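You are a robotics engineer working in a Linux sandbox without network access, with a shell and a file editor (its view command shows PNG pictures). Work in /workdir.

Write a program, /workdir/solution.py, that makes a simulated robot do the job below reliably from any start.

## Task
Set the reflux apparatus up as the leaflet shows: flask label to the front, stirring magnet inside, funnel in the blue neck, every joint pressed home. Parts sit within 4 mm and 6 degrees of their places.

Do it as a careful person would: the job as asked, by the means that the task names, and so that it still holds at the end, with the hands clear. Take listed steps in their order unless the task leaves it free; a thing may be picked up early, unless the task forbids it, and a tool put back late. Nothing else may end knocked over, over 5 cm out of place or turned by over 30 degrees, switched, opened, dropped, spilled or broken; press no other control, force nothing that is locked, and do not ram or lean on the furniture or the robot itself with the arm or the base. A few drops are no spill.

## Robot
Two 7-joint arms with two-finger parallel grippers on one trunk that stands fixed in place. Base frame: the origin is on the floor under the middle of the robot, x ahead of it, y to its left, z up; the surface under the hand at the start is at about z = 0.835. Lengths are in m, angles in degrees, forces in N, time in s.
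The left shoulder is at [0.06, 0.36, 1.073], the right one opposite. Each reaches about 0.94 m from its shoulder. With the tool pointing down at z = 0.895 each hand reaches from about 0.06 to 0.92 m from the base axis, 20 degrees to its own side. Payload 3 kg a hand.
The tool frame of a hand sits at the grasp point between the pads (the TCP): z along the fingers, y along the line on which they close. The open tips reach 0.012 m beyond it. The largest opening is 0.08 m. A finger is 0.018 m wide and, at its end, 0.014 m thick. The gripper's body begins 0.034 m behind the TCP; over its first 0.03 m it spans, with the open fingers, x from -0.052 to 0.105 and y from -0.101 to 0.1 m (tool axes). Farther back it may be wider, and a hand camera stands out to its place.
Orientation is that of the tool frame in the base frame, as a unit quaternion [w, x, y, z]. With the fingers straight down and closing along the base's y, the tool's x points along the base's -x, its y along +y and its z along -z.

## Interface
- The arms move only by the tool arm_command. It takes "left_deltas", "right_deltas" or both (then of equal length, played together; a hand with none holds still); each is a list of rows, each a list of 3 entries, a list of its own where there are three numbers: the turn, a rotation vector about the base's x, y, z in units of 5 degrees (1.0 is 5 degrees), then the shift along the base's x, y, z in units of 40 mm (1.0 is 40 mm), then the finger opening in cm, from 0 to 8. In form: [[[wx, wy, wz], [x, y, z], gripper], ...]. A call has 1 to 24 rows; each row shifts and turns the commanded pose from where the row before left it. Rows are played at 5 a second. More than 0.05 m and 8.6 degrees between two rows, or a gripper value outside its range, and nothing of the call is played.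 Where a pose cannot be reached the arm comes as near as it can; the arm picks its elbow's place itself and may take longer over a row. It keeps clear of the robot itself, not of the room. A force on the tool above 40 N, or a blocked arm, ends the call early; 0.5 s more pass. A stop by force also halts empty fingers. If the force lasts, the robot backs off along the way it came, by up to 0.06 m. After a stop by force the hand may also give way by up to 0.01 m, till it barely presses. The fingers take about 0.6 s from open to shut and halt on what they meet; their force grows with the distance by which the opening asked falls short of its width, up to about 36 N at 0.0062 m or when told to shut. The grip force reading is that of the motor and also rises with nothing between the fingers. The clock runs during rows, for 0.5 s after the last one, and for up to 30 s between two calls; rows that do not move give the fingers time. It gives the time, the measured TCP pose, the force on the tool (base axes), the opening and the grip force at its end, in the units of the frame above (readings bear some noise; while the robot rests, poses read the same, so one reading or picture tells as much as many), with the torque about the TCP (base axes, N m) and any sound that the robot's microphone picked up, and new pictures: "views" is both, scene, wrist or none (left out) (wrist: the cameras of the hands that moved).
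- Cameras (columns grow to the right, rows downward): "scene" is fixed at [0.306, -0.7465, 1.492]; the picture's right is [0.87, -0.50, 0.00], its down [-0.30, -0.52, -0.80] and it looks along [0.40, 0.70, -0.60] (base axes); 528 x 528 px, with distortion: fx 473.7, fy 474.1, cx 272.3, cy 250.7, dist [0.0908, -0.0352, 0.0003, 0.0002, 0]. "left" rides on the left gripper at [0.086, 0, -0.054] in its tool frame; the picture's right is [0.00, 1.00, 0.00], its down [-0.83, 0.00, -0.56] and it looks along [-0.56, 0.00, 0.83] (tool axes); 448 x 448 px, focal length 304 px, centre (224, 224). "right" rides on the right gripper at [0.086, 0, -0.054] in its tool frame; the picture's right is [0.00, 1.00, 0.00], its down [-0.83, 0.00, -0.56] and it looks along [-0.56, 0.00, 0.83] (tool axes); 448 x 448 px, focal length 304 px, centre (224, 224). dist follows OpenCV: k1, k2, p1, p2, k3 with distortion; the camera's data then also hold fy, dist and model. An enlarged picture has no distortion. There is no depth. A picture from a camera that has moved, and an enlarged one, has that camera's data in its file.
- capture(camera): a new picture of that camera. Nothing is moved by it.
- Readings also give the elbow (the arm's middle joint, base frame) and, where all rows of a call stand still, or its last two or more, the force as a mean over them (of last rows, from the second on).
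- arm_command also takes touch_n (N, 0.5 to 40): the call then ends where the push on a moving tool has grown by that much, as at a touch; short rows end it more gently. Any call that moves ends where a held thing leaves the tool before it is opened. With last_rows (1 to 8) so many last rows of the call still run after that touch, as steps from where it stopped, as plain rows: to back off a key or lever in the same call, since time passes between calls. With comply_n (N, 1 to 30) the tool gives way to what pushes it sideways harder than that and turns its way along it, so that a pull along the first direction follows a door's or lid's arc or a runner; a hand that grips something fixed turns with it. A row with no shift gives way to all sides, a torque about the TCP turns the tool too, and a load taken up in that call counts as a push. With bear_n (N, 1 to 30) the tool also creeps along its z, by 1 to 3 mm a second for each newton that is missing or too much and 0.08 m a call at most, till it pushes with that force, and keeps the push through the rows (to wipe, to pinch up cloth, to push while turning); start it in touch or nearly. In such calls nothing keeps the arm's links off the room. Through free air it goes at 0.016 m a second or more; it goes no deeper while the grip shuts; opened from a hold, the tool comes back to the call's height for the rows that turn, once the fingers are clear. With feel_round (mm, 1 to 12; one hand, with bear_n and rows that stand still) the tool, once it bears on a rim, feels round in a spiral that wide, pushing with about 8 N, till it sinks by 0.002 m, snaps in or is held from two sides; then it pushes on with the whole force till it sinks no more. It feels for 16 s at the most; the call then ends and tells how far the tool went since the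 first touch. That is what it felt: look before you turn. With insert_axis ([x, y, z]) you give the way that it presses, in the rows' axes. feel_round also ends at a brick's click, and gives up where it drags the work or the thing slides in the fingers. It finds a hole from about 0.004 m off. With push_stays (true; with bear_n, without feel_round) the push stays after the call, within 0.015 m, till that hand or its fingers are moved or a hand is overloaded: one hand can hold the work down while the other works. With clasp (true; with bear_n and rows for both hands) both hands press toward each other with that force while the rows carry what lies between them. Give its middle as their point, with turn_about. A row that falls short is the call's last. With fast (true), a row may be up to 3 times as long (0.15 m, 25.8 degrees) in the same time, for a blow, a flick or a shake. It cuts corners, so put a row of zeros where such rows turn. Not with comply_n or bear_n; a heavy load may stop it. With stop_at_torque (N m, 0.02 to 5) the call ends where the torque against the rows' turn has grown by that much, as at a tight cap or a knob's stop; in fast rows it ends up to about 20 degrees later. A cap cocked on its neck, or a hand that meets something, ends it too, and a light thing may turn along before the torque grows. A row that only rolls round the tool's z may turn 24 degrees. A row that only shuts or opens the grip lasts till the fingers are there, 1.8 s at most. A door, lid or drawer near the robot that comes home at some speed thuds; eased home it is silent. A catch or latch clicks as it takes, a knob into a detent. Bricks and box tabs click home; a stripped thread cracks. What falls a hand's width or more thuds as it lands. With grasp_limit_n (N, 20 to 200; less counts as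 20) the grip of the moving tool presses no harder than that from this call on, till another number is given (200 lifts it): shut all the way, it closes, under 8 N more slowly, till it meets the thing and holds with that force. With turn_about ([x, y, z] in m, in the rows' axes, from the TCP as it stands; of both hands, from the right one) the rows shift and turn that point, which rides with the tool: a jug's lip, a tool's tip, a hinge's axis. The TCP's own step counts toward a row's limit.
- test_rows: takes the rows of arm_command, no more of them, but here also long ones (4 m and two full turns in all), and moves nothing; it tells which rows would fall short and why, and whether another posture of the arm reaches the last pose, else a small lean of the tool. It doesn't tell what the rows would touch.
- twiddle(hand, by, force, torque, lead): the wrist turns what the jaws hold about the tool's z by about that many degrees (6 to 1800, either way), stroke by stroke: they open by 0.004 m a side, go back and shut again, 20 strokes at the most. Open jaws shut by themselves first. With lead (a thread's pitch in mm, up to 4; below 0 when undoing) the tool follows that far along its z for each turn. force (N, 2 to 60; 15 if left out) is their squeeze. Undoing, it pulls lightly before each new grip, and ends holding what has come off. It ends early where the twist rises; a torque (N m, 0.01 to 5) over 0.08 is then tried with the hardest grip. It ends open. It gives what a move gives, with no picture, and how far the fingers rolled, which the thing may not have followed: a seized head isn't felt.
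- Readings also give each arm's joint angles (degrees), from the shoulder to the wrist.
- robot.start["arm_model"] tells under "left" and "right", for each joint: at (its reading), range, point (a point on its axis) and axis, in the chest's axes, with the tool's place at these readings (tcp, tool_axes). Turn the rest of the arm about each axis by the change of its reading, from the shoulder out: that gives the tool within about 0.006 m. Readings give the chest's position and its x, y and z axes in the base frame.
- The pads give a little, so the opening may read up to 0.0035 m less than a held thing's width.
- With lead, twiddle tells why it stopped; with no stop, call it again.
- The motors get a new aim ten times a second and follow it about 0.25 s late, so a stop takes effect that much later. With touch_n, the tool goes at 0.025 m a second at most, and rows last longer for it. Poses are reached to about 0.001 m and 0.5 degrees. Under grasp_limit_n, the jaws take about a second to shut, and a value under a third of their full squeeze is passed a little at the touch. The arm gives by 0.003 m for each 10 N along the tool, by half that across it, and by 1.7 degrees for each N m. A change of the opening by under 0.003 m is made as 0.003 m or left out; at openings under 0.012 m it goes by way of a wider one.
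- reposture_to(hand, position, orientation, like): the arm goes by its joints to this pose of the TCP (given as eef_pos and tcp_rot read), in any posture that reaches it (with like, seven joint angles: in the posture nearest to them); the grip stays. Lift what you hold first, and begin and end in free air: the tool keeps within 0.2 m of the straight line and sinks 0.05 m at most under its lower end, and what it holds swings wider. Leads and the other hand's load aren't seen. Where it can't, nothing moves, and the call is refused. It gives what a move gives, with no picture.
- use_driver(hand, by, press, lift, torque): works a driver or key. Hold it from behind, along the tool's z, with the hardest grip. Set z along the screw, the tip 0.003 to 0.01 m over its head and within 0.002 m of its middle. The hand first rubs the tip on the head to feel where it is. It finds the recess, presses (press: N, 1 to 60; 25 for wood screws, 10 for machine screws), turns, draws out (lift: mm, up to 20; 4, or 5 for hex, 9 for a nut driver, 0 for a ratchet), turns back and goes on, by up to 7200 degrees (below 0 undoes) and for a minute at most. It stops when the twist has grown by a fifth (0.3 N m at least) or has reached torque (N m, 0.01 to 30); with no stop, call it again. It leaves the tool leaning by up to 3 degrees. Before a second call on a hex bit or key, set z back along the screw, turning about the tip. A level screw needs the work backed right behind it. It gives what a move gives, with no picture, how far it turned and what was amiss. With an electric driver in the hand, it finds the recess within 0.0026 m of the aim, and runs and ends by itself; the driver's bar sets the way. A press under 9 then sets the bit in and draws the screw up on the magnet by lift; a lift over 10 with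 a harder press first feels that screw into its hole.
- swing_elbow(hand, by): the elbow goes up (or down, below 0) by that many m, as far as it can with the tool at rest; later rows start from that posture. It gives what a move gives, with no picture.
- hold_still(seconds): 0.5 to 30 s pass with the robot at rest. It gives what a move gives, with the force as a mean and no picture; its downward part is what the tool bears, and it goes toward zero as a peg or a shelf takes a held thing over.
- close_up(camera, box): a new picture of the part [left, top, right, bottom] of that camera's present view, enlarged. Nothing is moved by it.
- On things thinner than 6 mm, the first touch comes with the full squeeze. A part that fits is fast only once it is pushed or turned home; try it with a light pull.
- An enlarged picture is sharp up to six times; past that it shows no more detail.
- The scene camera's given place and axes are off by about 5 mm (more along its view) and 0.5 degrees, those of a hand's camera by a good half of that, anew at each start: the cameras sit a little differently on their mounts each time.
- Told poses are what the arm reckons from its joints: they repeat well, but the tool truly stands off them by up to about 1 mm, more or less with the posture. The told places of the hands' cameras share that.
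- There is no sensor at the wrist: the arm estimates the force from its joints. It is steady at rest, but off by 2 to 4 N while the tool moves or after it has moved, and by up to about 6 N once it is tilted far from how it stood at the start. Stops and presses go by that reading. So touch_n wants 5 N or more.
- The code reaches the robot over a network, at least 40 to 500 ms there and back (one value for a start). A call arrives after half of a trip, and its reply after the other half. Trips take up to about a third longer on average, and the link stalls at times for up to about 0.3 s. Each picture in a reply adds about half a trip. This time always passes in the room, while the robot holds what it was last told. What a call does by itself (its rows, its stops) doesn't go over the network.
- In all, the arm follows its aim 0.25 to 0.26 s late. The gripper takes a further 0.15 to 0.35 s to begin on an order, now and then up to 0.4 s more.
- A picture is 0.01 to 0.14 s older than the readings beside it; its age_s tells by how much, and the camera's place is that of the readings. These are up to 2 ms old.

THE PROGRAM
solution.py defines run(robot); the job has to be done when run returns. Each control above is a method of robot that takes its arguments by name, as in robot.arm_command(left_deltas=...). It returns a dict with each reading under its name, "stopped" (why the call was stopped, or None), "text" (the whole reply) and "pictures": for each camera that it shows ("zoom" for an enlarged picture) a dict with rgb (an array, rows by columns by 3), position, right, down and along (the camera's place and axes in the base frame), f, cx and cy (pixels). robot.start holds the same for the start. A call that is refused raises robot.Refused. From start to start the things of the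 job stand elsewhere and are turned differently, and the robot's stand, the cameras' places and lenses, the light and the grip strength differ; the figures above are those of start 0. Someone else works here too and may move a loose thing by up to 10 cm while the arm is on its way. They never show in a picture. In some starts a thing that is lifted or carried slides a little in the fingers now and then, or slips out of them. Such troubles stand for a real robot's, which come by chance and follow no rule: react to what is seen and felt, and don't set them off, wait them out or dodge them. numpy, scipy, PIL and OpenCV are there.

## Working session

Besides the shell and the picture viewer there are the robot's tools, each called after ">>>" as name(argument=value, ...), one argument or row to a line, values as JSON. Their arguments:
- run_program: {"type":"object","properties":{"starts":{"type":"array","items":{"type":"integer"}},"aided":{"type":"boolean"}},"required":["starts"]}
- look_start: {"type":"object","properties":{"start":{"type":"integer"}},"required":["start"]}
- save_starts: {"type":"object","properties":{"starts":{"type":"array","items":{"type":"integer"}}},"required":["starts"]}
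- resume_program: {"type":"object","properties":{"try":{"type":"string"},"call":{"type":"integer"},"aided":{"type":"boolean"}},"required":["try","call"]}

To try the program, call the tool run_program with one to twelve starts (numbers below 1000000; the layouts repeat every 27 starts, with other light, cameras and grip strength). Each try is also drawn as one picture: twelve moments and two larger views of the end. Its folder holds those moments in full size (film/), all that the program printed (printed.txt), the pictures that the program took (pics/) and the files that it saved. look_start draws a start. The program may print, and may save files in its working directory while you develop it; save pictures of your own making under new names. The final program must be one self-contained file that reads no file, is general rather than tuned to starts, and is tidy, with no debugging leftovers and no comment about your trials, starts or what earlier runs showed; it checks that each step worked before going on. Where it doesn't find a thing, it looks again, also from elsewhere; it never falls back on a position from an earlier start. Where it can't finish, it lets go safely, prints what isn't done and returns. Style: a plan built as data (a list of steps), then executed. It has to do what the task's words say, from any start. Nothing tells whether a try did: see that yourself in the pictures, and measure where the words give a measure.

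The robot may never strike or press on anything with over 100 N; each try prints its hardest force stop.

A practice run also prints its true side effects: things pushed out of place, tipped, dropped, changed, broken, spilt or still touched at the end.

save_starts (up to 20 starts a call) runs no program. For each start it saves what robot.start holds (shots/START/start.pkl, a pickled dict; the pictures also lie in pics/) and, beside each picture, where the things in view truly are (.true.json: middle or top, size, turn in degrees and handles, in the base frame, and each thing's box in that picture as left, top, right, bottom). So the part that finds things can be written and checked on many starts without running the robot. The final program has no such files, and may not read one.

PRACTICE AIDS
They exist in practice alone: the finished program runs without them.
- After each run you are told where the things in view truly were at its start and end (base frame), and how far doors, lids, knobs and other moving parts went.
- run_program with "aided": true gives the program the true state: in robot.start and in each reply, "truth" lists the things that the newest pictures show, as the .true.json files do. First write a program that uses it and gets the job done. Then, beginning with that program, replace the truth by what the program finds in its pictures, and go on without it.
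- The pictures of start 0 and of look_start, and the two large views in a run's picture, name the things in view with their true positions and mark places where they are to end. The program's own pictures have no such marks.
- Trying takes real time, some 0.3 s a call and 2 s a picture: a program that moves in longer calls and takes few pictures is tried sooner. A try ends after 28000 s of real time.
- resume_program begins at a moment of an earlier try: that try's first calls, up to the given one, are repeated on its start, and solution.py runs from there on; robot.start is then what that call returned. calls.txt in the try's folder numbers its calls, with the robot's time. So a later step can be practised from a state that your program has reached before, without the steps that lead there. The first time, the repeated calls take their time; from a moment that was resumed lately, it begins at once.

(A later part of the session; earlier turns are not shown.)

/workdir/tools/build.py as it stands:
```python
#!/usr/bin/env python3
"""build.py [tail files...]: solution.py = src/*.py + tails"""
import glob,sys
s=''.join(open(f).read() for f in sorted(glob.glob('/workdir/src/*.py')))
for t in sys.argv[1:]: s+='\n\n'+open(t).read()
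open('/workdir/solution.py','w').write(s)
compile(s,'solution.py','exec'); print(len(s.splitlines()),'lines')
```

```bash
cd /workdir && cat src/j_job.py
```

```text
# ---------------------------------------------------------------- the job

GATE = 15 * MM
TOUCH, PRESS, LEAN = 8.0, 30.0, 0.6
UNLOCKED = ("block", "dial", "magnet")


def bearers(name):
    """The joints that bear a push on a part, from the flask's up to its own."""
    return [] if name in UNLOCKED else [*bearers(PARTS[name].host), name]


def seat_in(world, name):
    """Where a part belongs; for the magnet, where it is let go."""
    front = world.pose("block" if name in ("flask", "dial") else "flask")[:3, 0]
    return frame(axes_from(EZ, front) @ turn(EX, 90 * (name == "magnet")),
                 apply(world.pose(PARTS[name].host), PARTS[name].seat[:3, 3]))


class Job(Bench):
    """The handling of the parts."""

    def __init__(self, robot):
        super().__init__(robot)
        self.site = self.source = None
        self.troubles = collections.Counter()
        self.failed = []

    def creep(self, hand, goal, slack):
        """Move gently to a pose. Gives whether the tool came within the slack of it before it touched anything."""
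        reply = self.rig.move(hand, goal, 0.01, gently=6 * MM, touch_n=TOUCH)
        return not reply["stopped"] or separation(self.rig.tool(hand), goal)[0] < slack

    def descend(self, hand, name, goal, slack=4 * MM):
        """Creep from the present pose to one at a part; where something is in the way, go back."""
        start = self.rig.aim[hand]
        if not self.creep(hand, goal, slack):
            self.rig.move(hand, start)
            self.lost.add(name)
            raise Trouble(f"something is in the way at the {name}")

    def take(self, name, hold):
        """Pick a part up."""
        hand, before = hold.hand, self.world.pose(name)
        self.failed.append(hold.tool)
        self.park(OTHER[hand])
        self.rig.grip(hand, hold.opening)
        self.go(hand, shifted(hold.tool, hold.away), hold.q)
        views = self.confirm(hand, name)
        for share in (0.45, 0):
            T = self.world.pose(name)
            tool = carried(name, before, T) @ hold.tool
            grasp = only(inverse(T) @ tool, hold.width)
            hover = shifted(tool, hold.away)
            if angle_between(before[:3, 2], T[:3, 2]) > 30 or not self.planner.holds(
                    name, T, grasp, self.world, hold.rise, [hand], -0.3 * MM):
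                self.rig.move(hand, shifted(hold.tool, hold.away))
                raise Replan
            if share:
                if separation(hover, self.rig.aim[hand])[0] > 2 * MM:
                    self.rig.move(hand, hover)
                self.rig.move(hand, shifted(tool, share * hold.away), rest=1)
                self.confirm(hand, name, earlier=views)
        self.descend(hand, name, tool)
        try:
            self.confirm(hand, name, 1.5 * MM)
            seen = self.world.pose(name)
            stray = apply(carried(name, T, seen), tool[:3, 3]) - tool[:3, 3]
            if np.linalg.norm(stray) > 5 * MM:
                raise Trouble(f"the {name} has moved")
            if np.linalg.norm(stray) > 2 * MM and abs(T[2, 2]) > 0.7:
                self.creep(hand, shifted(tool, stray * (1, 1, 0)), 0)
                T = shifted(T, stray * (1, 1, 0))
            width = self.rig.grip(hand, 0, grasp_limit_n=200)
            if not 1.5 * MM < width < hold.width + 4 * MM:
                self.lost.add(name)
                raise Trouble(f"the fingers missed the {name}")
        except Trouble:
            self.rig.grip(hand, hold.opening)
            self.rig.move(hand, hover)
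            raise
        self.held = Held(hand, name, squeezed(inverse(T) @ self.rig.tool(hand)), width + 2 * MM)
        self.source = hold._replace(tool=self.rig.tool(hand))
        del self.world.things[name]
        self.rig.move(hand, shifted(self.rig.aim[hand], hold.rise * EZ), 0.01, rest=1)
        self.check_grip()
        self.failed.pop()
        if name not in SOFT:
            self.fit_held([self.look_at(hand, name, self.held_pose())])

    def check_grip(self):
        """See that the held part is still between the fingers; else it is lost."""
        if self.held and self.rig.width(self.held.hand) < 0.5 * self.held.width - 1.5 * MM + 1.5 * MM * (self.held.width < 0.01):
            name, T = self.held.name, self.held_pose()
            self.held = None
            self.world.put(name, shifted(T, (TABLE - apply(T, PARTS[name].shape.skin(0.008))[:, 2].min()) * EZ))
            self.lost.add(name)
            raise Trouble(f"the {name} has slipped out of the fingers")

    def let_go(self, hold, T):
        """Open the fingers at a part's new pose and draw the hand away."""
        hand, name = self.held.hand, self.held.name
        self.rig.relax(hand, self.rig.aim[hand])
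        self.rig.grip(hand, hold.opening)
        self.held = None
        self.world.put(name, T)
        self.rig.move(hand, shifted(self.rig.aim[hand], hold.away), 0.01)

    def ways_to(self, T, rise):
        """The ways to bring the held part to a pose, or to one that is like it."""
        hand, name, grasp, width = self.held
        return self.planner.holds(name, T, as_held(name, grasp, width), self.world, rise, [hand], -0.5 * MM)

    def put_down(self, spot=None, zones=()):
        """Lay the held part on the counter: at this pose if it can be, else where there is room, else where it came from."""
        hand, name = self.held.hand, self.held.name
        self.park(OTHER[hand])
        spots = [pose for pose, _ in self.planner.spots(name, self.held_pose(), self.world.joined(dict(zones)), [hand])]
        holds = (hold for T in (spots if spot is None else [spot, *spots])
                 for hold in self.ways_to(shifted(T, 1.5 * MM * EZ), 0.05)[:1])
        for hold in itertools.chain(itertools.islice(holds, 4), [self.source]):
            with contextlib.suppress(NoWay):
                self.go(hand, shifted(hold.tool, hold.rise * EZ), hold.q)
                break
        else:
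            raise Trouble(f"there is no room to put the {name} down")
        self.check_grip()
        self.creep(hand, shifted(hold.tool, -1.5 * MM * EZ), 0)
        self.let_go(hold, shifted(hold.tool, -1.5 * MM * EZ * (hold is not self.source)) @ inverse(self.held.grasp))
        with contextlib.suppress(Trouble):
            self.confirm(hand, name, 5 * MM)
        self.find_lost()

    def nudge(self, name, stroke):
        """Press the shut fingertips on a lying part and slide it along."""
        hand, first = stroke.hand, stroke.tools[0]
        self.park(OTHER[hand])
        self.rig.grip(hand, 0)
        self.go(hand, backed(first, HOVER), stroke.q)
        before = self.world.pose(name)
        self.confirm(hand, name)
        T = self.world.pose(name)
        if angle_between(before[:3, 2], T[:3, 2]) > 8:
            raise Replan
        offset = (self.middle(name) - apply(before, PARTS[name].shape.middle)) * (1, 1, 0)
        self.rig.move(hand, backed(shifted(first, offset), 0.03))
        self.descend(hand, name, shifted(first, offset), 8 * MM)
        offset[2] = max(self.rig.aim[hand][2, 3] - first[2, 3], 0) - 4 * MM
        for tool in corners(stroke.tools):
            if self.rig.move(hand, shifted(tool, offset), 0.008, touch_n=15)["stopped"]:
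                break
        self.world.put(name, frame(p=offset * (1, 1, 0)) @ tool @ inverse(first) @ before)
        self.rig.move(hand, backed(self.rig.aim[hand], HOVER), 0.01)
        with contextlib.suppress(Trouble):
            self.confirm(hand, name, 5 * MM)
        self.find_lost()

    def future(self, name):
        """The world as it will be when it is a part's turn."""
        world = self.world.plus("block", self.world.pose("block") if self.site is None else self.site)
        for other in itertools.takewhile(lambda part: part != name, ORDER):
            if other not in self.tower:
                world.put(other, seat_in(world, other))
        return world

    def picks(self, name, T, spare=False):
        """The ways to pick a part up; those cost more that are like one that has failed."""
        holds = self.planner.picks(name, T, self.world, grasps_of(name, spare))
        offsets = [[separation(hold.tool, tool) for tool in self.failed] for hold in holds]
        return cheapest_first(holds, [sum(0.7 * ramp(angle, 60, 10) for gap, angle in row if gap < 0.02) for row in offsets])

    def fetch(self, name, aside=False, zones=(), waiting=()):
        """Take a part in a grasp that suits its seat, or just move it aside, to a free spot outside of the zones.

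        A part that the fingers cannot get at is slid into the open, or its neighbours are moved away.
        """
        for _ in range(10):
            with contextlib.suppress(Replan):
                T, future = upright_roll(name, self.world.pose(name)), self.future(name)
                seats = self.planner.holds(name, seat_in(future, name), grasps_of(name), future, PARTS[name].dip + GATE)
                picks = self.picks(name, T)
                pair = None if aside else best_pair(picks, seats)
                if pair and pair[0].cost + pair[1].cost < 2.6:
                    return self.take(name, pair[0])
                if not picks and abs(T[2, 2]) < 0.7 and name not in ("flask", "dial"):
                    stroke = self.planner.nudge(name, T, self.world)
                    if stroke and stroke.worth > 1:
                        self.nudge(name, stroke)
                        continue
                picks = picks or self.picks(name, T, True)
                cost, hold, spot = self.planner.relay(name, T, picks, seats, self.world, future, dict(zones))
                if pair and pair[0].cost + pair[1].cost < cost + 1.5:
                    return self.take(name, pair[0])
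                if hold is None:
                    self.make_room(name, zones, waiting)
                    continue
                self.take(name, hold)
                self.put_down(spot, zones)
                if aside:
                    return
        raise Trouble(f"the {name} cannot be taken in a fitting grasp")

    def make_room(self, name, zones, waiting):
        """Move the neighbour that hems a part in most, or else slide the part as far as it goes."""
        top = self.middle(name) + np.outer([0, 0.05, 0.1], EZ)
        costs = {other: self.world.only(other).clearance(top, np.array([0.03, 0.08, 0.08]), 0.1)
                 for other in self.loose() if other not in (name, *waiting)}
        costs = {other: gap + min([10] + [hold.cost for hold in self.planner.picks(
                     name, self.world.pose(name), self.world.without(other))]) for other, gap in costs.items() if gap < 0.05}
        if costs and len(waiting) < 2:
            zones = {**dict(zones), "round the " + name: (Balls(top[:1], np.array([0.12])), np.eye(4))}
            return self.fetch(min(costs, key=costs.get), True, zones, (*waiting, name))
        stroke = self.planner.nudge(name, self.world.pose(name), self.world)
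        if stroke is None:
            self.lost.add(name)
            raise Trouble(f"the fingers cannot get at the {name}")
        self.nudge(name, stroke)

    def seat_for_held(self):
        """The held part's seat; a part that has no front may stay turned as it is."""
        seat = seat_in(self.world, self.held.name)
        roll = angle_about(seat[:3, 2], seat[:3, 0], self.held_pose()[:3, 0])
        return seat @ frame(turn(EZ, roll * (PARTS[self.held.name].period != 360)))

    def line_up(self, name):
        """Bring the held part over its host, and set it right by the other hand's camera. Gives its hold at the seat."""
        hand, rise = self.held.hand, PARTS[name].dip + GATE
        ways = self.ways_to(seat_in(self.world, name), rise)
        if not ways:
            self.put_down()
            raise Replan
        hold = ways[0]
        self.park(OTHER[hand])
        self.go(hand, shifted(hold.tool, rise * EZ), hold.q)
        self.check_grip()
        self.rig.grip(OTHER[hand], OPEN)
        for stations in self.stations(name, seat_in(self.world, name), self.mouth(name)):
            with contextlib.suppress(NoWay):
                for _ in range(4):
                    if not self.observe(name, stations, self.mouth(name)):
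                        break
                    stations.reverse()
                    seat = self.seat_for_held()
                    ways = self.planner.holds(name, seat, only(self.held.grasp, self.held.width), self.world, rise, [hand], -MM)
                    distance, angle = separation(self.held_pose(), shifted(seat, rise * EZ))
                    if not ways or angle > 25:
                        raise Replan
                    hold = ways[0]
                    self.rig.move(hand, shifted(hold.tool, rise * EZ), 0.01, rest=1)
                    if distance < 4 * MM and angle < 3:
                        return hold
        return hold

    def mouth(self, name):
        """The middle of the opening that takes a part."""
        return seat_in(self.world, name)[:3, 3] + (PARTS[name].dip - 0.012 * (name == "magnet")) * EZ

    def open_joints(self):
        """How many of the tower's joints have not snapped home, or have popped since."""
        return sum(name not in UNLOCKED for name in self.tower) - self.rig.snaps + self.rig.pops

    def insert(self, hold):
        """Find the mouth with the held part's tip, and lower it onto its seat. Gives the force that the tool bears idle."""
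        rig, hand, name = self.rig, self.held.hand, self.held.name
        gate, dip, stalls = rig.aim[hand], PARTS[name].dip, 0
        idle = rig.sink(hand, shifted(hold.tool, (dip + 2 * MM) * EZ), inverse(self.held.grasp)[:3, 3])
        for _ in range(12):
            left, push = rig.tool(hand)[2, 3] - hold.tool[2, 3], rig.force(hand)[2] - idle[2]
            entered = left < dip - 3 * MM
            if left < 2.5 * MM or (entered and left < 6 * MM and (push > 4 or stalls)):
                return idle
            if stalls > 2:
                break
            if stalls and not entered:
                rig.feel(hand)
                stalls += 1
            else:
                drop = left - MM if left < 0.012 else min(left - 6 * MM, 0.04)
                stalls += bool(rig.give_way(hand, idle, drop, touch_n=TOUCH)["stopped"])
            self.check_grip()
        rig.move(hand, gate, 0.01)
        raise Trouble(f"the {name} does not go into the {PARTS[name].host}")

    def press(self, hand, idle, joints):
        """Push down, harder and harder, till so many joints have snapped home, and ease off.

        Over a side neck the push leans toward the flask's foot, and it ends at the first sound.
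        """
        rig = self.rig
        start, top, snaps, pops = rig.aim[hand], rig.tool(hand)[2, 3], rig.snaps, rig.pops
        foot = seat_in(self.world, "flask")[:3, 3] - start[:3, 3]
        aside = np.hypot(*foot[:2]) > 0.02
        for _ in range(26):
            push, slid = rig.force(hand)[2] - idle[2], top - rig.tool(hand)[2, 3]
            if rig.pops > pops or rig.snaps >= snaps + (1 if aside else joints) or push > PRESS - 4 * aside or slid > 0.01:
                break
            lean = aside * LEAN * (push + 4) * foot / foot[2]
            if rig.give_way(hand, idle + lean, (2 if push < 9 else 1.3) * MM)["stopped"]:
                break
        rig.relax(hand, start)

    def install(self, name):
        """Fetch a part and press it home in its host."""
        if not self.held:
            self.fetch(name)
        hand, hold = self.held.hand, self.line_up(name)
        gate, snaps, joints = self.rig.aim[hand], self.rig.snaps, self.open_joints() + 1
        idle = self.insert(hold)
        if name not in UNLOCKED and self.rig.snaps == snaps:
            self.press(hand, idle, joints)
            if self.rig.snaps == snaps and self.troubles["snap", name] < 2:
                self.troubles["snap", name] += 1
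                self.rig.move(hand, gate, 0.01)
                raise Trouble(f"the {name} does not snap home")
        self.let_go(hold, shifted(self.seat_for_held(), -0.14 * EZ * (name == "magnet")))
        self.tower.append(name)
        with contextlib.suppress(Trouble):
            self.secure(bearers(name))

    def secure(self, doubtful=None):
        """While a joint is open, press the doubtful ones again, from the flask's upward; all of them, if none are named."""
        todo = list(doubtful or [name for name in self.tower if name not in UNLOCKED])
        for _ in range(len(todo) + 6):
            if self.open_joints() <= 0:
                return
            if not todo:
                break
            name, pops = todo.pop(0), self.rig.pops
            if not self.press_again(name) and name == "flask":
                self.press_again("condenser")
            if self.rig.pops > pops:
                todo = bearers(name) + [other for other in todo if other not in bearers(name)]
        raise Trouble("a joint has not been heard to snap home")

    def press_again(self, name):
        """Take hold of a part of the tower and press it down. Gives whether the fingers could get at it."""
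        if name not in self.tower:
            return False
        holds = self.planner.holds(name, self.world.pose(name), grasps_of(name), self.world, 0.01)
        for hold in [hold for hold in holds if np.hypot(*hold.grasp[:2, 3]) < 0.02][:1]:
            hand = hold.hand
            self.park(OTHER[hand])
            self.rig.grip(hand, hold.opening)
            self.go(hand, shifted(hold.tool, hold.away), hold.q)
            arrived = self.creep(hand, hold.tool, 2 * MM)
            if arrived:
                idle = self.rig.force(hand)
                self.rig.grip(hand, 0, grasp_limit_n=200)
                self.press(hand, idle, min(self.open_joints(), 1 + (name == "condenser")))
                self.rig.grip(hand, hold.opening)
            self.rig.move(hand, shifted(hold.tool, hold.away), 0.01)
            return arrived
        return False

    def block_goal(self):
        """The place for the block, its front toward the robot, for which the fewest parts have to be moved first.

        Gives its pose, the zones to keep free and the parts that lie in its way or that the tower would hem in.
        """
        start, room = self.world.pose("block")[:3, 3], self.world.pose("racks")[:3, 3]
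        order = [name for name in ORDER if name in self.loose()]
        picks = {name: self.planner.picks(name, self.world.pose(name), self.world.without("block", *order[:k]))
                 for k, name in enumerate(order)}
        options = []
        for X, Y in grid(0.01, 0.15, 0.24, 0.37, 0.02):
            goal = frame(turn(EZ, 180), room + (X, Y, 0))
            lane = np.linspace(start, goal[:3, 3], 12) + 0.02 * EZ
            zones = {"lane": (Balls(lane, np.r_[np.full(11, 0.095), 0.11]), np.eye(4))}
            tower, blockers = World().plus("block", goal), []
            for name in ORDER:
                if name in picks:
                    skin = apply(self.world.pose(name), PARTS[name].shape.skin(0.008))
                    roomy = np.linalg.norm(skin - lane[-1], axis=1).min() > 0.17
                    if World(zones).clearance(skin) < 0 or not (self.planner.any_free(picks[name], tower) if picks[name] else roomy):
                        blockers.append(name)
                tower.put(name, seat_in(tower, name))
            tight = self.world.only("racks", "leaflet").clearance(lane[3:], 0.075) < 0
            options.append((len(blockers) + 5 * tight + 8 * abs(goal[0, 3] - 0.68) + 4 * abs(goal[1, 3]), goal, zones, blockers))
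        return min(options, key=lambda option: option[0])[1:]

    def set_up(self, name):
        """Clear the way, and drag the block by its rim to where both hands can work on it."""
        self.site, zones, blockers = self.block_goal()
        for blocker in blockers:
            self.fetch(blocker, True, zones)
        for _ in range(6):
            distance, angle = separation(self.world.pose(name), self.site)
            if distance < 0.02 and angle < 2.5:
                self.site = None
                return
            with contextlib.suppress(Replan):
                self.drag(name, self.planner.haul(self.world.pose(name), self.site, self.world))
        raise Trouble("the block does not come to its place")

    def drag(self, name, stroke):
        if stroke is None:
            raise Trouble("the block cannot be moved")
        hand, before = stroke.hand, self.world.pose(name)
        self.park(OTHER[hand])
        self.rig.grip(hand, RIM_OPENING)
        self.go(hand, backed(stroke.tools[0], HOVER), stroke.q)
        self.confirm(hand, name)
        if separation(before, self.world.pose(name))[0] > 4 * MM:
            raise Replan
        self.descend(hand, name, stroke.tools[0])
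        try:
            self.confirm(hand, name)
            if not 0.012 < self.rig.grip(hand, 0, grasp_limit_n=28) < 0.03:
                self.lost.add(name)
                raise Trouble("the fingers missed the block's rim")
            for tool in stroke.tools[[0, -1]]:
                self.rig.move(hand, shifted(tool, -3 * MM * EZ), 0.008)
            moved = self.rig.tool(hand) @ inverse(stroke.tools[0]) @ before
            self.put(name, frame(axes_from(EZ, moved[:3, 0]), (*moved[:2, 3], before[2, 3])))
        finally:
            self.rig.relax(hand, self.rig.tool(hand))
            self.rig.grip(hand, RIM_OPENING)
            self.rig.move(hand, backed(self.rig.aim[hand], HOVER))
        self.confirm(hand, name, 5 * MM)

    def attempt(self, step):
        """Carry a step out, starting over after each trouble. Gives the last trouble if it was not done."""
        for _ in range(step.tries):
            try:
                self.check_grip()
                if self.held and self.held.name != step.part:
                    self.put_down()
                if step.part:
                    self.find(step.part)
                return step.action(self, *filter(None, [step.part]))
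            except Trouble as trouble:
                last = trouble
        return last

    def withdraw(self):
        """Put down what is held, and take the hands away."""
        with contextlib.suppress(Trouble):
            self.check_grip()
            if self.held:
                self.put_down()
        if self.held:
            hand = self.held.hand
            self.creep(hand, shifted(self.rig.aim[hand], (TABLE - self.rig.aim[hand][2, 3]) * EZ), 0)
            self.rig.grip(hand, self.held.width + WIDE)
            self.rig.move(hand, backed(self.rig.aim[hand], HOVER), 0.01)
            self.held = None
        for hand in HANDS:
            with contextlib.suppress(Trouble):
                self.park(hand)


Step = collections.namedtuple("Step", "text action part tries", defaults=(None, 8))
PLAN = [
    Step("find the parts", Job.survey, tries=3),
    Step("set the heating block up", Job.set_up, "block"),
    Step("flask into the block, label to the front", Job.install, "flask"),
    Step("dial thermometer into the block's well", Job.install, "dial"),
    Step("stirring magnet into the flask", Job.install, "magnet"),
    Step("adaptor into the red neck", Job.install, "adaptor"),
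    Step("sleeve onto the adaptor", Job.install, "sleeve"),
    Step("stem thermometer through the sleeve", Job.install, "thermometer"),
    Step("funnel into the blue neck", Job.install, "funnel"),
    Step("stopper into the funnel", Job.install, "stopper"),
    Step("condenser into the middle neck", Job.install, "condenser"),
    Step("drying tube onto the condenser", Job.install, "drying tube"),
    Step("bung into the drying tube", Job.install, "bung"),
    Step("every joint pressed home", Job.secure, tries=2),
]
ORDER = [step.part for step in PLAN if step.action is Job.install]


def run(robot):
    job = Job(robot)
    for k, step in enumerate(PLAN):
        trouble = job.attempt(step)
        if trouble:
            print(f"Not done, because {trouble}: " + "; ".join(step.text for step in PLAN[k:]))
            break
    job.withdraw()
```

```bash
cd /workdir && python3 tools/build.py exp/tail.py && rm -f resume.txt && cat src/h_rig.py src/i_bench.py
```

```text
2851 lines


# ---------------------------------------------------------------- the robot

OPEN = 0.08
YIELD = 0.2 * MM
FINGER_BOXES = ([10, 290, 160, 440], [288, 290, 438, 440])


class Trouble(Exception):
    """Something did not go as planned; the step may be tried again."""


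class NoWay(Trouble):
    """An arm cannot get to a pose; nothing has been touched."""


class Replan(Trouble):
    """A closer look has shown that the move has to be planned anew."""

    def __str__(self):
        return "the plan no longer fits"


class Rig:
    """The robot's readings, cameras and plain motions. It counts the joints that snap home and those that pop."""

    def __init__(self, robot):
        self.robot, self.readings = robot, dict(robot.start)
        self.arms = {hand: Arm(robot.start, hand) for hand in HANDS}
        self.lenses = {hand: Lens() for hand in HANDS}
        self.aim = {hand: self.tool(hand) for hand in HANDS}
        self.jaws = {hand: OPEN for hand in HANDS}
        self.snaps = self.pops = 0

    def call(self, control, **arguments):
        try:
            reply = getattr(self.robot, control)(**arguments)
        except self.robot.Refused as refusal:
            raise NoWay(f"{control} was refused ({refusal})") from refusal
        self.readings.update(reply)
        sounds = str(reply.get("heard"))
        self.snaps, self.pops = self.snaps + sounds.count("snap"), self.pops + sounds.count("pop")
        return reply

    def tool(self, hand):
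        w, x, y, z = self.readings[hand + "_tcp_rot"]
        return frame(Rotation.from_quat([x, y, z, w]).as_matrix(), self.readings[hand + "_eef_pos"])

    def joints(self, hand):
        return np.array(self.readings[hand + "_joint angles"], float)

    def width(self, hand):
        return self.readings[hand + "_grip_width"]

    def force(self, hand):
        return np.array(self.readings[hand + "_ft_force"], float)

    def body(self, hand):
        """One arm and its hand as things to keep clear of."""
        return {hand + " arm": (Balls(*self.arms[hand].balls(self.joints(hand))), np.eye(4)),
                hand + " hand": (hand_shape(2 * round(self.width(hand) / MM / 2)), self.tool(hand))}

    def move(self, hand, goal, step=0.02, rest=0, gently=0.0, **options):
        """Move the tool in a straight line, by so far in a row, and then rest for some rows. Gives the last reply.

        gently: how much of the way's end to take in very short rows.
        """
        start = self.aim[hand]
        distance, angle = separation(start, goal)
        slow = min(gently / (distance + 1e-9), 0.9)
        counts = int(max(1, np.ceil(distance / step), np.ceil(angle / (200 * step)))), int(np.ceil(slow * distance / (1.5 * MM)))
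        spin = np.degrees(rotvec(goal[:3, :3] @ start[:3, :3].T)) / 5
        shift = (goal[:3, 3] - start[:3, 3]) / 0.04
        rows = [[(spin * share / count).tolist(), (shift * share / count).tolist(), self.jaws[hand] * 100]
                for share, count in zip((1 - slow, slow), counts) for _ in range(count)] + self.still(hand) * rest
        for first in range(0, len(rows), 24):
            reply = self.call("arm_command", **{hand + "_deltas": rows[first:first + 24]}, **options)
            if reply["stopped"]:
                self.aim[hand] = self.tool(hand)
                return reply
        self.aim[hand] = goal
        return reply

    def still(self, hand):
        return [[[0, 0, 0], [0, 0, 0], self.jaws[hand] * 100]]

    def grip(self, hand, opening, **options):
        """Open or shut the fingers and give their opening."""
        self.jaws[hand] = float(np.clip(opening, 0, OPEN))
        self.call("arm_command", **{hand + "_deltas": self.still(hand) * 4}, **options)
        return self.width(hand)

    def sink(self, hand, goal, point):
        """Go down to a pose in short steps, each of which sets right how far a point of the tool has strayed.

        Gives the force that the tool bears idle.
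        """
        lead, forces = np.zeros(3), []
        for height in np.multiply((8, 4, 0, 3, 0, 3, 0), MM):
            step = shifted(goal, height * EZ)
            self.move(hand, shifted(step, lead), 0.006, rest=1)
            forces.append(self.force(hand))
            error = (apply(step, point) - apply(self.tool(hand), point)) * (1, 1, 0)
            if height == 0 and np.linalg.norm(error) < 0.5 * MM:
                break
            lead = np.clip(lead + 0.8 * error, -3 * MM, 3 * MM)
        return np.mean(forces, 0)

    def feel(self, hand):
        """Let a held part that bears on a rim feel round for the opening."""
        self.call("arm_command", **{hand + "_deltas": self.still(hand) * 3}, bear_n=7, feel_round=3, insert_axis=[0, 0, -1])
        self.aim[hand] = self.tool(hand)

    def give_way(self, hand, wanted, drop, **options):
        """Go down by so much, and a little sideways toward where the tool bears the wanted force."""
        aside = np.clip(YIELD * (self.force(hand) - wanted), -MM, MM) * (1, 1, 0)
        return self.move(hand, shifted(self.aim[hand], aside - drop * EZ), 0.006, rest=2, **options)

    def relax(self, hand, pose):
        """Take the push off the tool: aim at a pose, but at the height where the tool is."""
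        self.move(hand, shifted(pose, (self.tool(hand)[2, 3] - pose[2, 3]) * EZ), 0.004, rest=1)

    def travel(self, hand, path, goal):
        """Follow a path of postures by the joints, in legs that keep close to it, and end at the goal."""
        arm, at = self.arms[hand], 0
        while at < len(path) - 1:
            to = at + 1
            while to < len(path) - 1 and self.straight(arm, path[at:to + 2]):
                to += 1
            pose = goal if to == len(path) - 1 else arm.pose(path[to])
            reply = self.call("reposture_to", hand=hand, position=pose[:3, 3].tolist(), like=path[to].tolist(),
                              orientation=np.roll(Rotation.from_matrix(pose[:3, :3]).as_quat(), 1).tolist())
            self.aim[hand] = self.tool(hand) if reply["stopped"] else pose
            if reply["stopped"]:
                raise Trouble(f"the {hand} arm was stopped on its way ({reply['stopped']})")
            at = to

    @staticmethod
    def straight(arm, path):
        """Whether turning the joints evenly from the first posture to the last stays near the ones between."""
        span = path[-1] - path[0]
        even = path[0] + np.clip((path - path[0]) @ span / (span @ span + 1e-9), 0, 1)[:, None] * span
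        corners = np.array([(0, 0, 0.05), (0.1, 0.1, -0.06), (0.1, -0.1, -0.06)])
        stray = np.linalg.norm(apply(arm.pose(even), corners) - apply(arm.pose(path), corners), axis=-1)
        return abs(span).max() < 60 and stray.max() < 7 * MM

    def look(self, hand, centre=None, radius=0.0, box=None):
        """A view from a hand's camera: the whole picture, or a close-up of a box or of a ball in the room."""
        if centre is not None:
            x, y, depth = apply(inverse(self.tool(hand) @ MOUNT), centre)
            half = int(np.clip(304 * radius / max(depth, 0.02), 38, 224))
            u, v = np.clip(np.array([x, y]) * 304 / max(depth, 0.02) + 224, half, 448 - half).astype(int).tolist()
            box = [u - half, v - half, u + half, v + half] if half < 200 else None
        if box:
            picture = self.call("close_up", camera=hand, box=box)["pictures"]["zoom"]
        else:
            picture = self.call("capture", camera=hand)["pictures"][hand]
        fingers = hand_shape(round(self.width(hand) / MM), False), self.tool(hand)
        return View(picture, self.tool(hand)[:3, 3], self.lenses[hand], [fingers, *self.body(OTHER[hand]).values()])

    def calibrate(self, views, close_ups):
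        """Find how the hands' cameras truly sit, and set the given views (hand, view) right."""
        for hand in HANDS:
            self.lenses[hand].tcp = find_tcp([view for side, view in views if side == hand], close_ups[hand], self.width(hand))
        for hand, R in find_turns(views, self.lenses).items():
            self.lenses[hand].turn = R
        for hand, view in views:
            view.pose = self.lenses[hand].pose(view.told_axes, view.tcp)


# ---------------------------------------------------------------- keeping track of things

PARK = {hand: frame(DOWN, (0.40, 0.42 * SIDE[hand], 1.2)) for hand in HANDS}
STATIONS = {hand: [frame(turn(EZ, yaw) @ DOWN, (x, y, 1.14)) for x, y, yaw in stations] for hand, stations in (
    ("right", [(0.56, -0.50, 0), (0.56, -0.22, 0), (0.69, -0.10, -90), (0.70, -0.36, -90), (0.70, -0.40, 0),
               (0.70, -0.58, 90), (0.70, -0.30, 90), (0.69, -0.12, 20)]),
    ("left", [(0.56, 0.27, 0), (0.56, 0.0, 0), (0.69, 0.08, 90), (0.70, 0.22, 0), (0.70, 0.36, -90), (0.69, 0.10, -90)]))}
SURE, PLAUSIBLE, FAINT = 0.42, 0.28, 0.21
SOFT = ("sleeve", "bung")

Held = collections.namedtuple("Held", "hand name grasp width")


def best_fit(name, T, fit_from, swung=()):
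    """The best fit from a pose and its look-alikes. fit_from takes a pose and how much wider to search, 0 to 1.

    Where that is not sure, wider searches have their say, and those from the swung poses.
    """
    fit, flipped = fit_from(T, 0), variants(name, T)[1:]
    rivals = [fit_from(start, 0) for start in flipped]
    if name == "flask" or better(fit, rivals, 0).quality < SURE + 0.1:
        fit = better(fit, [fit_from(T, 1), *(fit_from(start, 0.3) for start in swung)], 0.04)
        rivals += [fit_from(start, 1) for start in flipped]
    fit = better(fit, rivals, 0.08)
    return best_roll(name, fit, lambda start: fit_from(start, 0))


class Bench:
    """Knows where things are, looks for them again when they have moved, and takes the arms past them."""

    def __init__(self, robot):
        self.rig = Rig(robot)
        self.planner = Planner(self.rig.arms)
        self.world = World()
        self.tower = ["block"]
        self.lost = set()
        self.held = None

    def loose(self):
        return [name for name in PARTS if name in self.world.things and name not in self.tower]

    def middle(self, name):
        return apply(self.world.pose(name), PARTS[name].shape.middle)

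    def held_pose(self):
        return self.rig.tool(self.held.hand) @ inverse(self.held.grasp)

    def put(self, name, T):
        """Note a part's pose; the whole tower goes along with any of its parts."""
        if name in self.tower and name in self.world.things:
            change = T @ inverse(self.world.pose(name))
            for other in self.tower:
                self.world.put(other, change @ self.world.pose(other))
        self.world.put(name, T)

    def around(self, hand):
        """All that a hand has to keep clear of."""
        world = self.world.joined(self.rig.body(OTHER[hand]))
        return world.plus(self.held.name, self.held_pose()) if self.held and self.held.hand != hand else world

    def go(self, hand, tool, q):
        """Take a hand, and what it holds, to a pose with about this posture."""
        load = None
        if self.held and self.held.hand == hand:
            skin = PARTS[self.held.name].shape.skin(0.008)
            load = apply(inverse(self.held.grasp), skin[::1 + len(skin) // 200])
        path = self.planner.route(hand, self.rig.joints(hand), self.rig.arms[hand].follow(q, tool)[0],
                                  self.around(hand).joined(TRUNK), self.rig.width(hand), load)
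        if path is None:
            raise NoWay(f"the {hand} hand finds no free way")
        self.rig.travel(hand, path, tool)
        self.rig.move(hand, tool)

    def reach(self, hand, tool):
        """Take a hand to a pose in its easiest posture."""
        (q,), (cost,) = self.planner.postures(hand, self.around(hand), tool[None])
        if not np.isfinite(cost):
            raise NoWay(f"the {hand} hand cannot reach a pose")
        self.go(hand, tool, q)

    def park(self, hand):
        if separation(self.rig.tool(hand), PARK[hand])[0] > 0.02:
            self.reach(hand, PARK[hand])

    def survey(self):
        """Look over the whole counter, set the cameras right and find the room and the parts."""
        views, close_ups = [], {hand: [] for hand in HANDS}
        for hand, stations in STATIONS.items():
            self.rig.move(OTHER[hand], PARK[OTHER[hand]], 0.04)
            for k, station in enumerate(stations):
                self.rig.move(hand, station, 0.04, rest=1)
                views.append((hand, self.rig.look(hand)))
                close_ups[hand] += [self.rig.look(hand, box=box) for box in FINGER_BOXES if k in (1, 2)]
        self.rig.move(hand, PARK[hand], 0.04)
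        self.rig.calibrate(views, close_ups)
        views = [view for _, view in views]
        racks = Search(views, World()).racks()
        if racks.quality < 0.3:
            raise Trouble("the racks are not to be seen")
        self.world = World({name: (shape, racks.pose) for name, shape in FURNITURE.items()})
        self.world.things["leaflet"] = (LEAFLET, Search(views, self.world).leaflet().pose)
        self.lost = set(PARTS)
        self.search(list(PARTS), views)
        self.find_lost()

    def search(self, names, views, last=None):
        """Search views for lost parts. One that shows faintly, or seems to lean, stays lost till a closer look agrees."""
        search = Search(views, self.world.without(*names, *(self.tower if "block" in names else ())))
        for name in names:
            fit, merit = search.block() if name == "block" else search.part(name, last)
            again = name in self.world.things and alike(PARTS[name], fit.pose, self.world.pose(name), 6 * MM)
            settled = last is not None or at_rest(name, fit.pose, self.world) is not None
            if (merit > SURE and settled) or (again and merit > FAINT and fit.quality > SURE):
                self.lost.discard(name)
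            if name not in self.lost or (merit > FAINT and name not in self.world.things):
                self.put(name, fit.pose)
                search.world.put(name, fit.pose)
                search.explain(name)

    def search_nearby(self):
        """Look for each lost part round the place where it last was."""
        for name in [name for name in PARTS if name in self.lost and name in self.world.things]:
            last, views = self.world.pose(name), []
            for view in self.views_of(self.middle(name) * (1, 1, 0) + (TABLE + 0.03) * EZ):
                views.append(view)
                if len(views) in (3, 6):
                    self.search([name], views, last)
                if name not in self.lost:
                    break

    def find_lost(self):
        """Look for the lost parts nearby, and then all over the counter. What is not found is struck off."""
        self.search_nearby()
        if self.lost:
            self.world = self.world.without(*(self.lost - {"block"}))
            self.search([name for name in PARTS if name in self.lost], list(self.views_of_all()))
            self.search_nearby()
            self.world, self.lost = self.world.without(*(self.lost - {"block"})), self.lost & {"block"}

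    def find(self, name):
        """Make sure that the block and a part are known."""
        self.lost |= {name, "block"} - set(self.world.things) - {self.held and self.held.name}
        self.find_lost()
        if self.lost or not (self.held or name in self.world.things):
            raise Trouble(f"the {'block' if self.lost else name} is not to be found")

    def free_hands(self):
        return [hand for hand in HANDS if not (self.held and self.held.hand == hand)]

    def views_of(self, centre):
        """Up to six views of a place from all round, taken as they are asked for."""
        hand = max(self.free_hands(), key=lambda hand: SIDE[hand] * centre[1])
        if not self.held:
            self.park(OTHER[hand])
        self.rig.grip(hand, OPEN)
        world, taken = self.around(hand), []
        costs, bearings, tools, q = self.planner.viewpoints(hand, centre + 0.03 * np.vstack([np.eye(3), -np.eye(3)[:2]]), world,
                                                            screens_for(None, world.without(*self.lost)), (0.28, 0.34), (45, 65))
        while len(taken) < 6 and len(costs) and np.isfinite(costs.min()):
            crowding = sum(ramp(abs(wrap(bearings - bearing)), 110, 0) for bearing in taken)
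            k = np.argmin(costs + 3 * crowding + 0.004 * abs(q - self.rig.joints(hand)).max(1))
            costs[abs(q - q[k]).max(1) < 25] = np.inf
            with contextlib.suppress(NoWay):
                self.go(hand, tools[k], q[k])
                taken.append(bearings[k])
                yield self.rig.look(hand)

    def views_of_all(self):
        """Views of the whole counter, each from a little beside the survey's station."""
        for hand in self.free_hands():
            if not self.held:
                self.park(OTHER[hand])
            self.rig.grip(hand, OPEN)
            for station in STATIONS[hand]:
                station = shifted(station, self.planner.rng.uniform(-0.03, 0.03, 3))
                if self.around(hand).hand_gap(station[None], OPEN)[0] > 0.018:
                    with contextlib.suppress(NoWay):
                        self.reach(hand, station)
                        yield self.rig.look(hand)

    def look_at(self, hand, name, T):
        """A close view of a part at a pose."""
        shape = PARTS[name].shape
        return self.rig.look(hand, apply(T, shape.middle), shape.extent + 0.015)

    def confirm(self, hand, name, shift=2.5 * MM, earlier=()):
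        """See that a part, unless it is hidden, is in its place, and note its exact pose; else it is lost. Gives the views."""
        T = self.world.pose(name)
        views = [*earlier, self.look_at(hand, name, T)]
        fit = best_fit(name, T, lambda start, wide: refit(name, start, views, self.world, shift + 4 * MM * wide))
        if len(fit.by_view) and (fit.quality < FAINT or fit.by_view[-1] < FAINT):
            self.lost.add(name)
            raise Trouble(f"the {name} is not where it was")
        if fit.quality > PLAUSIBLE:
            self.put(name, fit.pose)
        return views

    def fit_held(self, views):
        """Measure how the held part sits between the pads, about which it may have swung. Gives the fit's quality."""
        hand, name, _, _ = self.held
        T, tool, part = self.held_pose(), self.rig.tool(hand), PARTS[name]
        closing, pivot = tool[:3, 1], apply(tool, PAD * EZ)
        roll = max(roll_error(name, 2.0), 4 * (name == "flask"))

        def fit_from(start, wide):
            return fit_pose(part.shape, start, views, np.multiply((1.4, 2.3, 2.3), (1 + 1.5 * wide) * MM),
                            [4.5 + 8 * wide, 1.7 + wide, roll], screens_for(name, self.world),
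                            axes_from(start[:3, 2], closing), apply(inverse(start), pivot))

        swings = (-40, -30, -20, -10, 10, 20, 30, 40) if part.shape.extent > 0.04 else ()
        fit = best_fit(name, T, fit_from, [turned_about(T, turn(closing, swing), pivot) for swing in swings])
        if fit.quality > PLAUSIBLE:
            self.held = self.held._replace(grasp=inverse(fit.pose) @ tool)
        return fit.quality

    def stations(self, name, seat, host_top):
        """Pairs of viewpoints from which the other hand sees a held part and its host, clear of the way to the seat."""
        hand, shape, T = OTHER[self.held.hand], PARTS[name].shape, self.held_pose()
        tip = apply(T, shape.bounds[0] * EZ) if name != "magnet" else T[:3, 3]
        points = np.array([host_top, host_top + 4 * MM * EZ, tip, tip + 8 * MM * EZ, apply(T, shape.middle)])
        world = self.around(hand)
        screens = screens_for(name, world.without(PARTS[name].host, "flask", "block"))
        world = world.joined({(key, share): (body, shifted(pose, share * (seat[:3, 3] - T[:3, 3])))
                              for key, (body, pose) in self.rig.body(self.held.hand).items() for share in (0.5, 1)})
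        pointer = None if PARTS[name].pointer is None else (apply(T, PARTS[name].pointer), [*screens, (shape, T)])
        return self.planner.view_sets(hand, self.rig.joints(hand), points, world, screens, pointer)

    def observe(self, name, stations, mouth):
        """Measure with the other hand's camera how the held part stands over its host."""
        hand, host, groups = OTHER[self.held.hand], PARTS[name].host, []
        shape, T = PARTS[name].shape, self.held_pose()
        low, high = mouth - 0.04 * EZ, apply(T, shape.bounds[1] * EZ)
        radius = max(np.linalg.norm(high - low) / 2 + 0.01, 0.085 * (host in ("block", "flask")))
        for tool, q in stations:
            self.go(hand, tool, q)
            groups.append([self.rig.look(hand, (low + high) / 2, radius)])
            if radius > 0.07 and name != "flask":
                groups[-1].append(self.rig.look(hand, mouth + 0.01 * EZ, 0.035))
        views = [view for group in groups for view in group]
        others = [*screens_for(host, self.world), (shape, T)]
        fit = fit_upright(host, self.world.pose(host), views, others, 3 * MM)
        if fit.quality < FAINT:
            self.lost.add("block")
            raise Trouble(f"the {host} is not where it was")
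        self.put(host, fit.pose)
        for group in groups:
            offset = fit_pose(PARTS[host].shape, fit.pose, group[-1:], [MM, MM, 0.01 * MM], 0.01, others,
                              group[0].pose[:3, :3]).pose[:3, 3] - fit.pose[:3, 3]
            for view in group:
                view.pose = shifted(view.pose, -offset)
        if name not in SOFT:
            views.append(self.look_at(self.held.hand, name, T))
        return self.fit_held(views) > PLAUSIBLE
```

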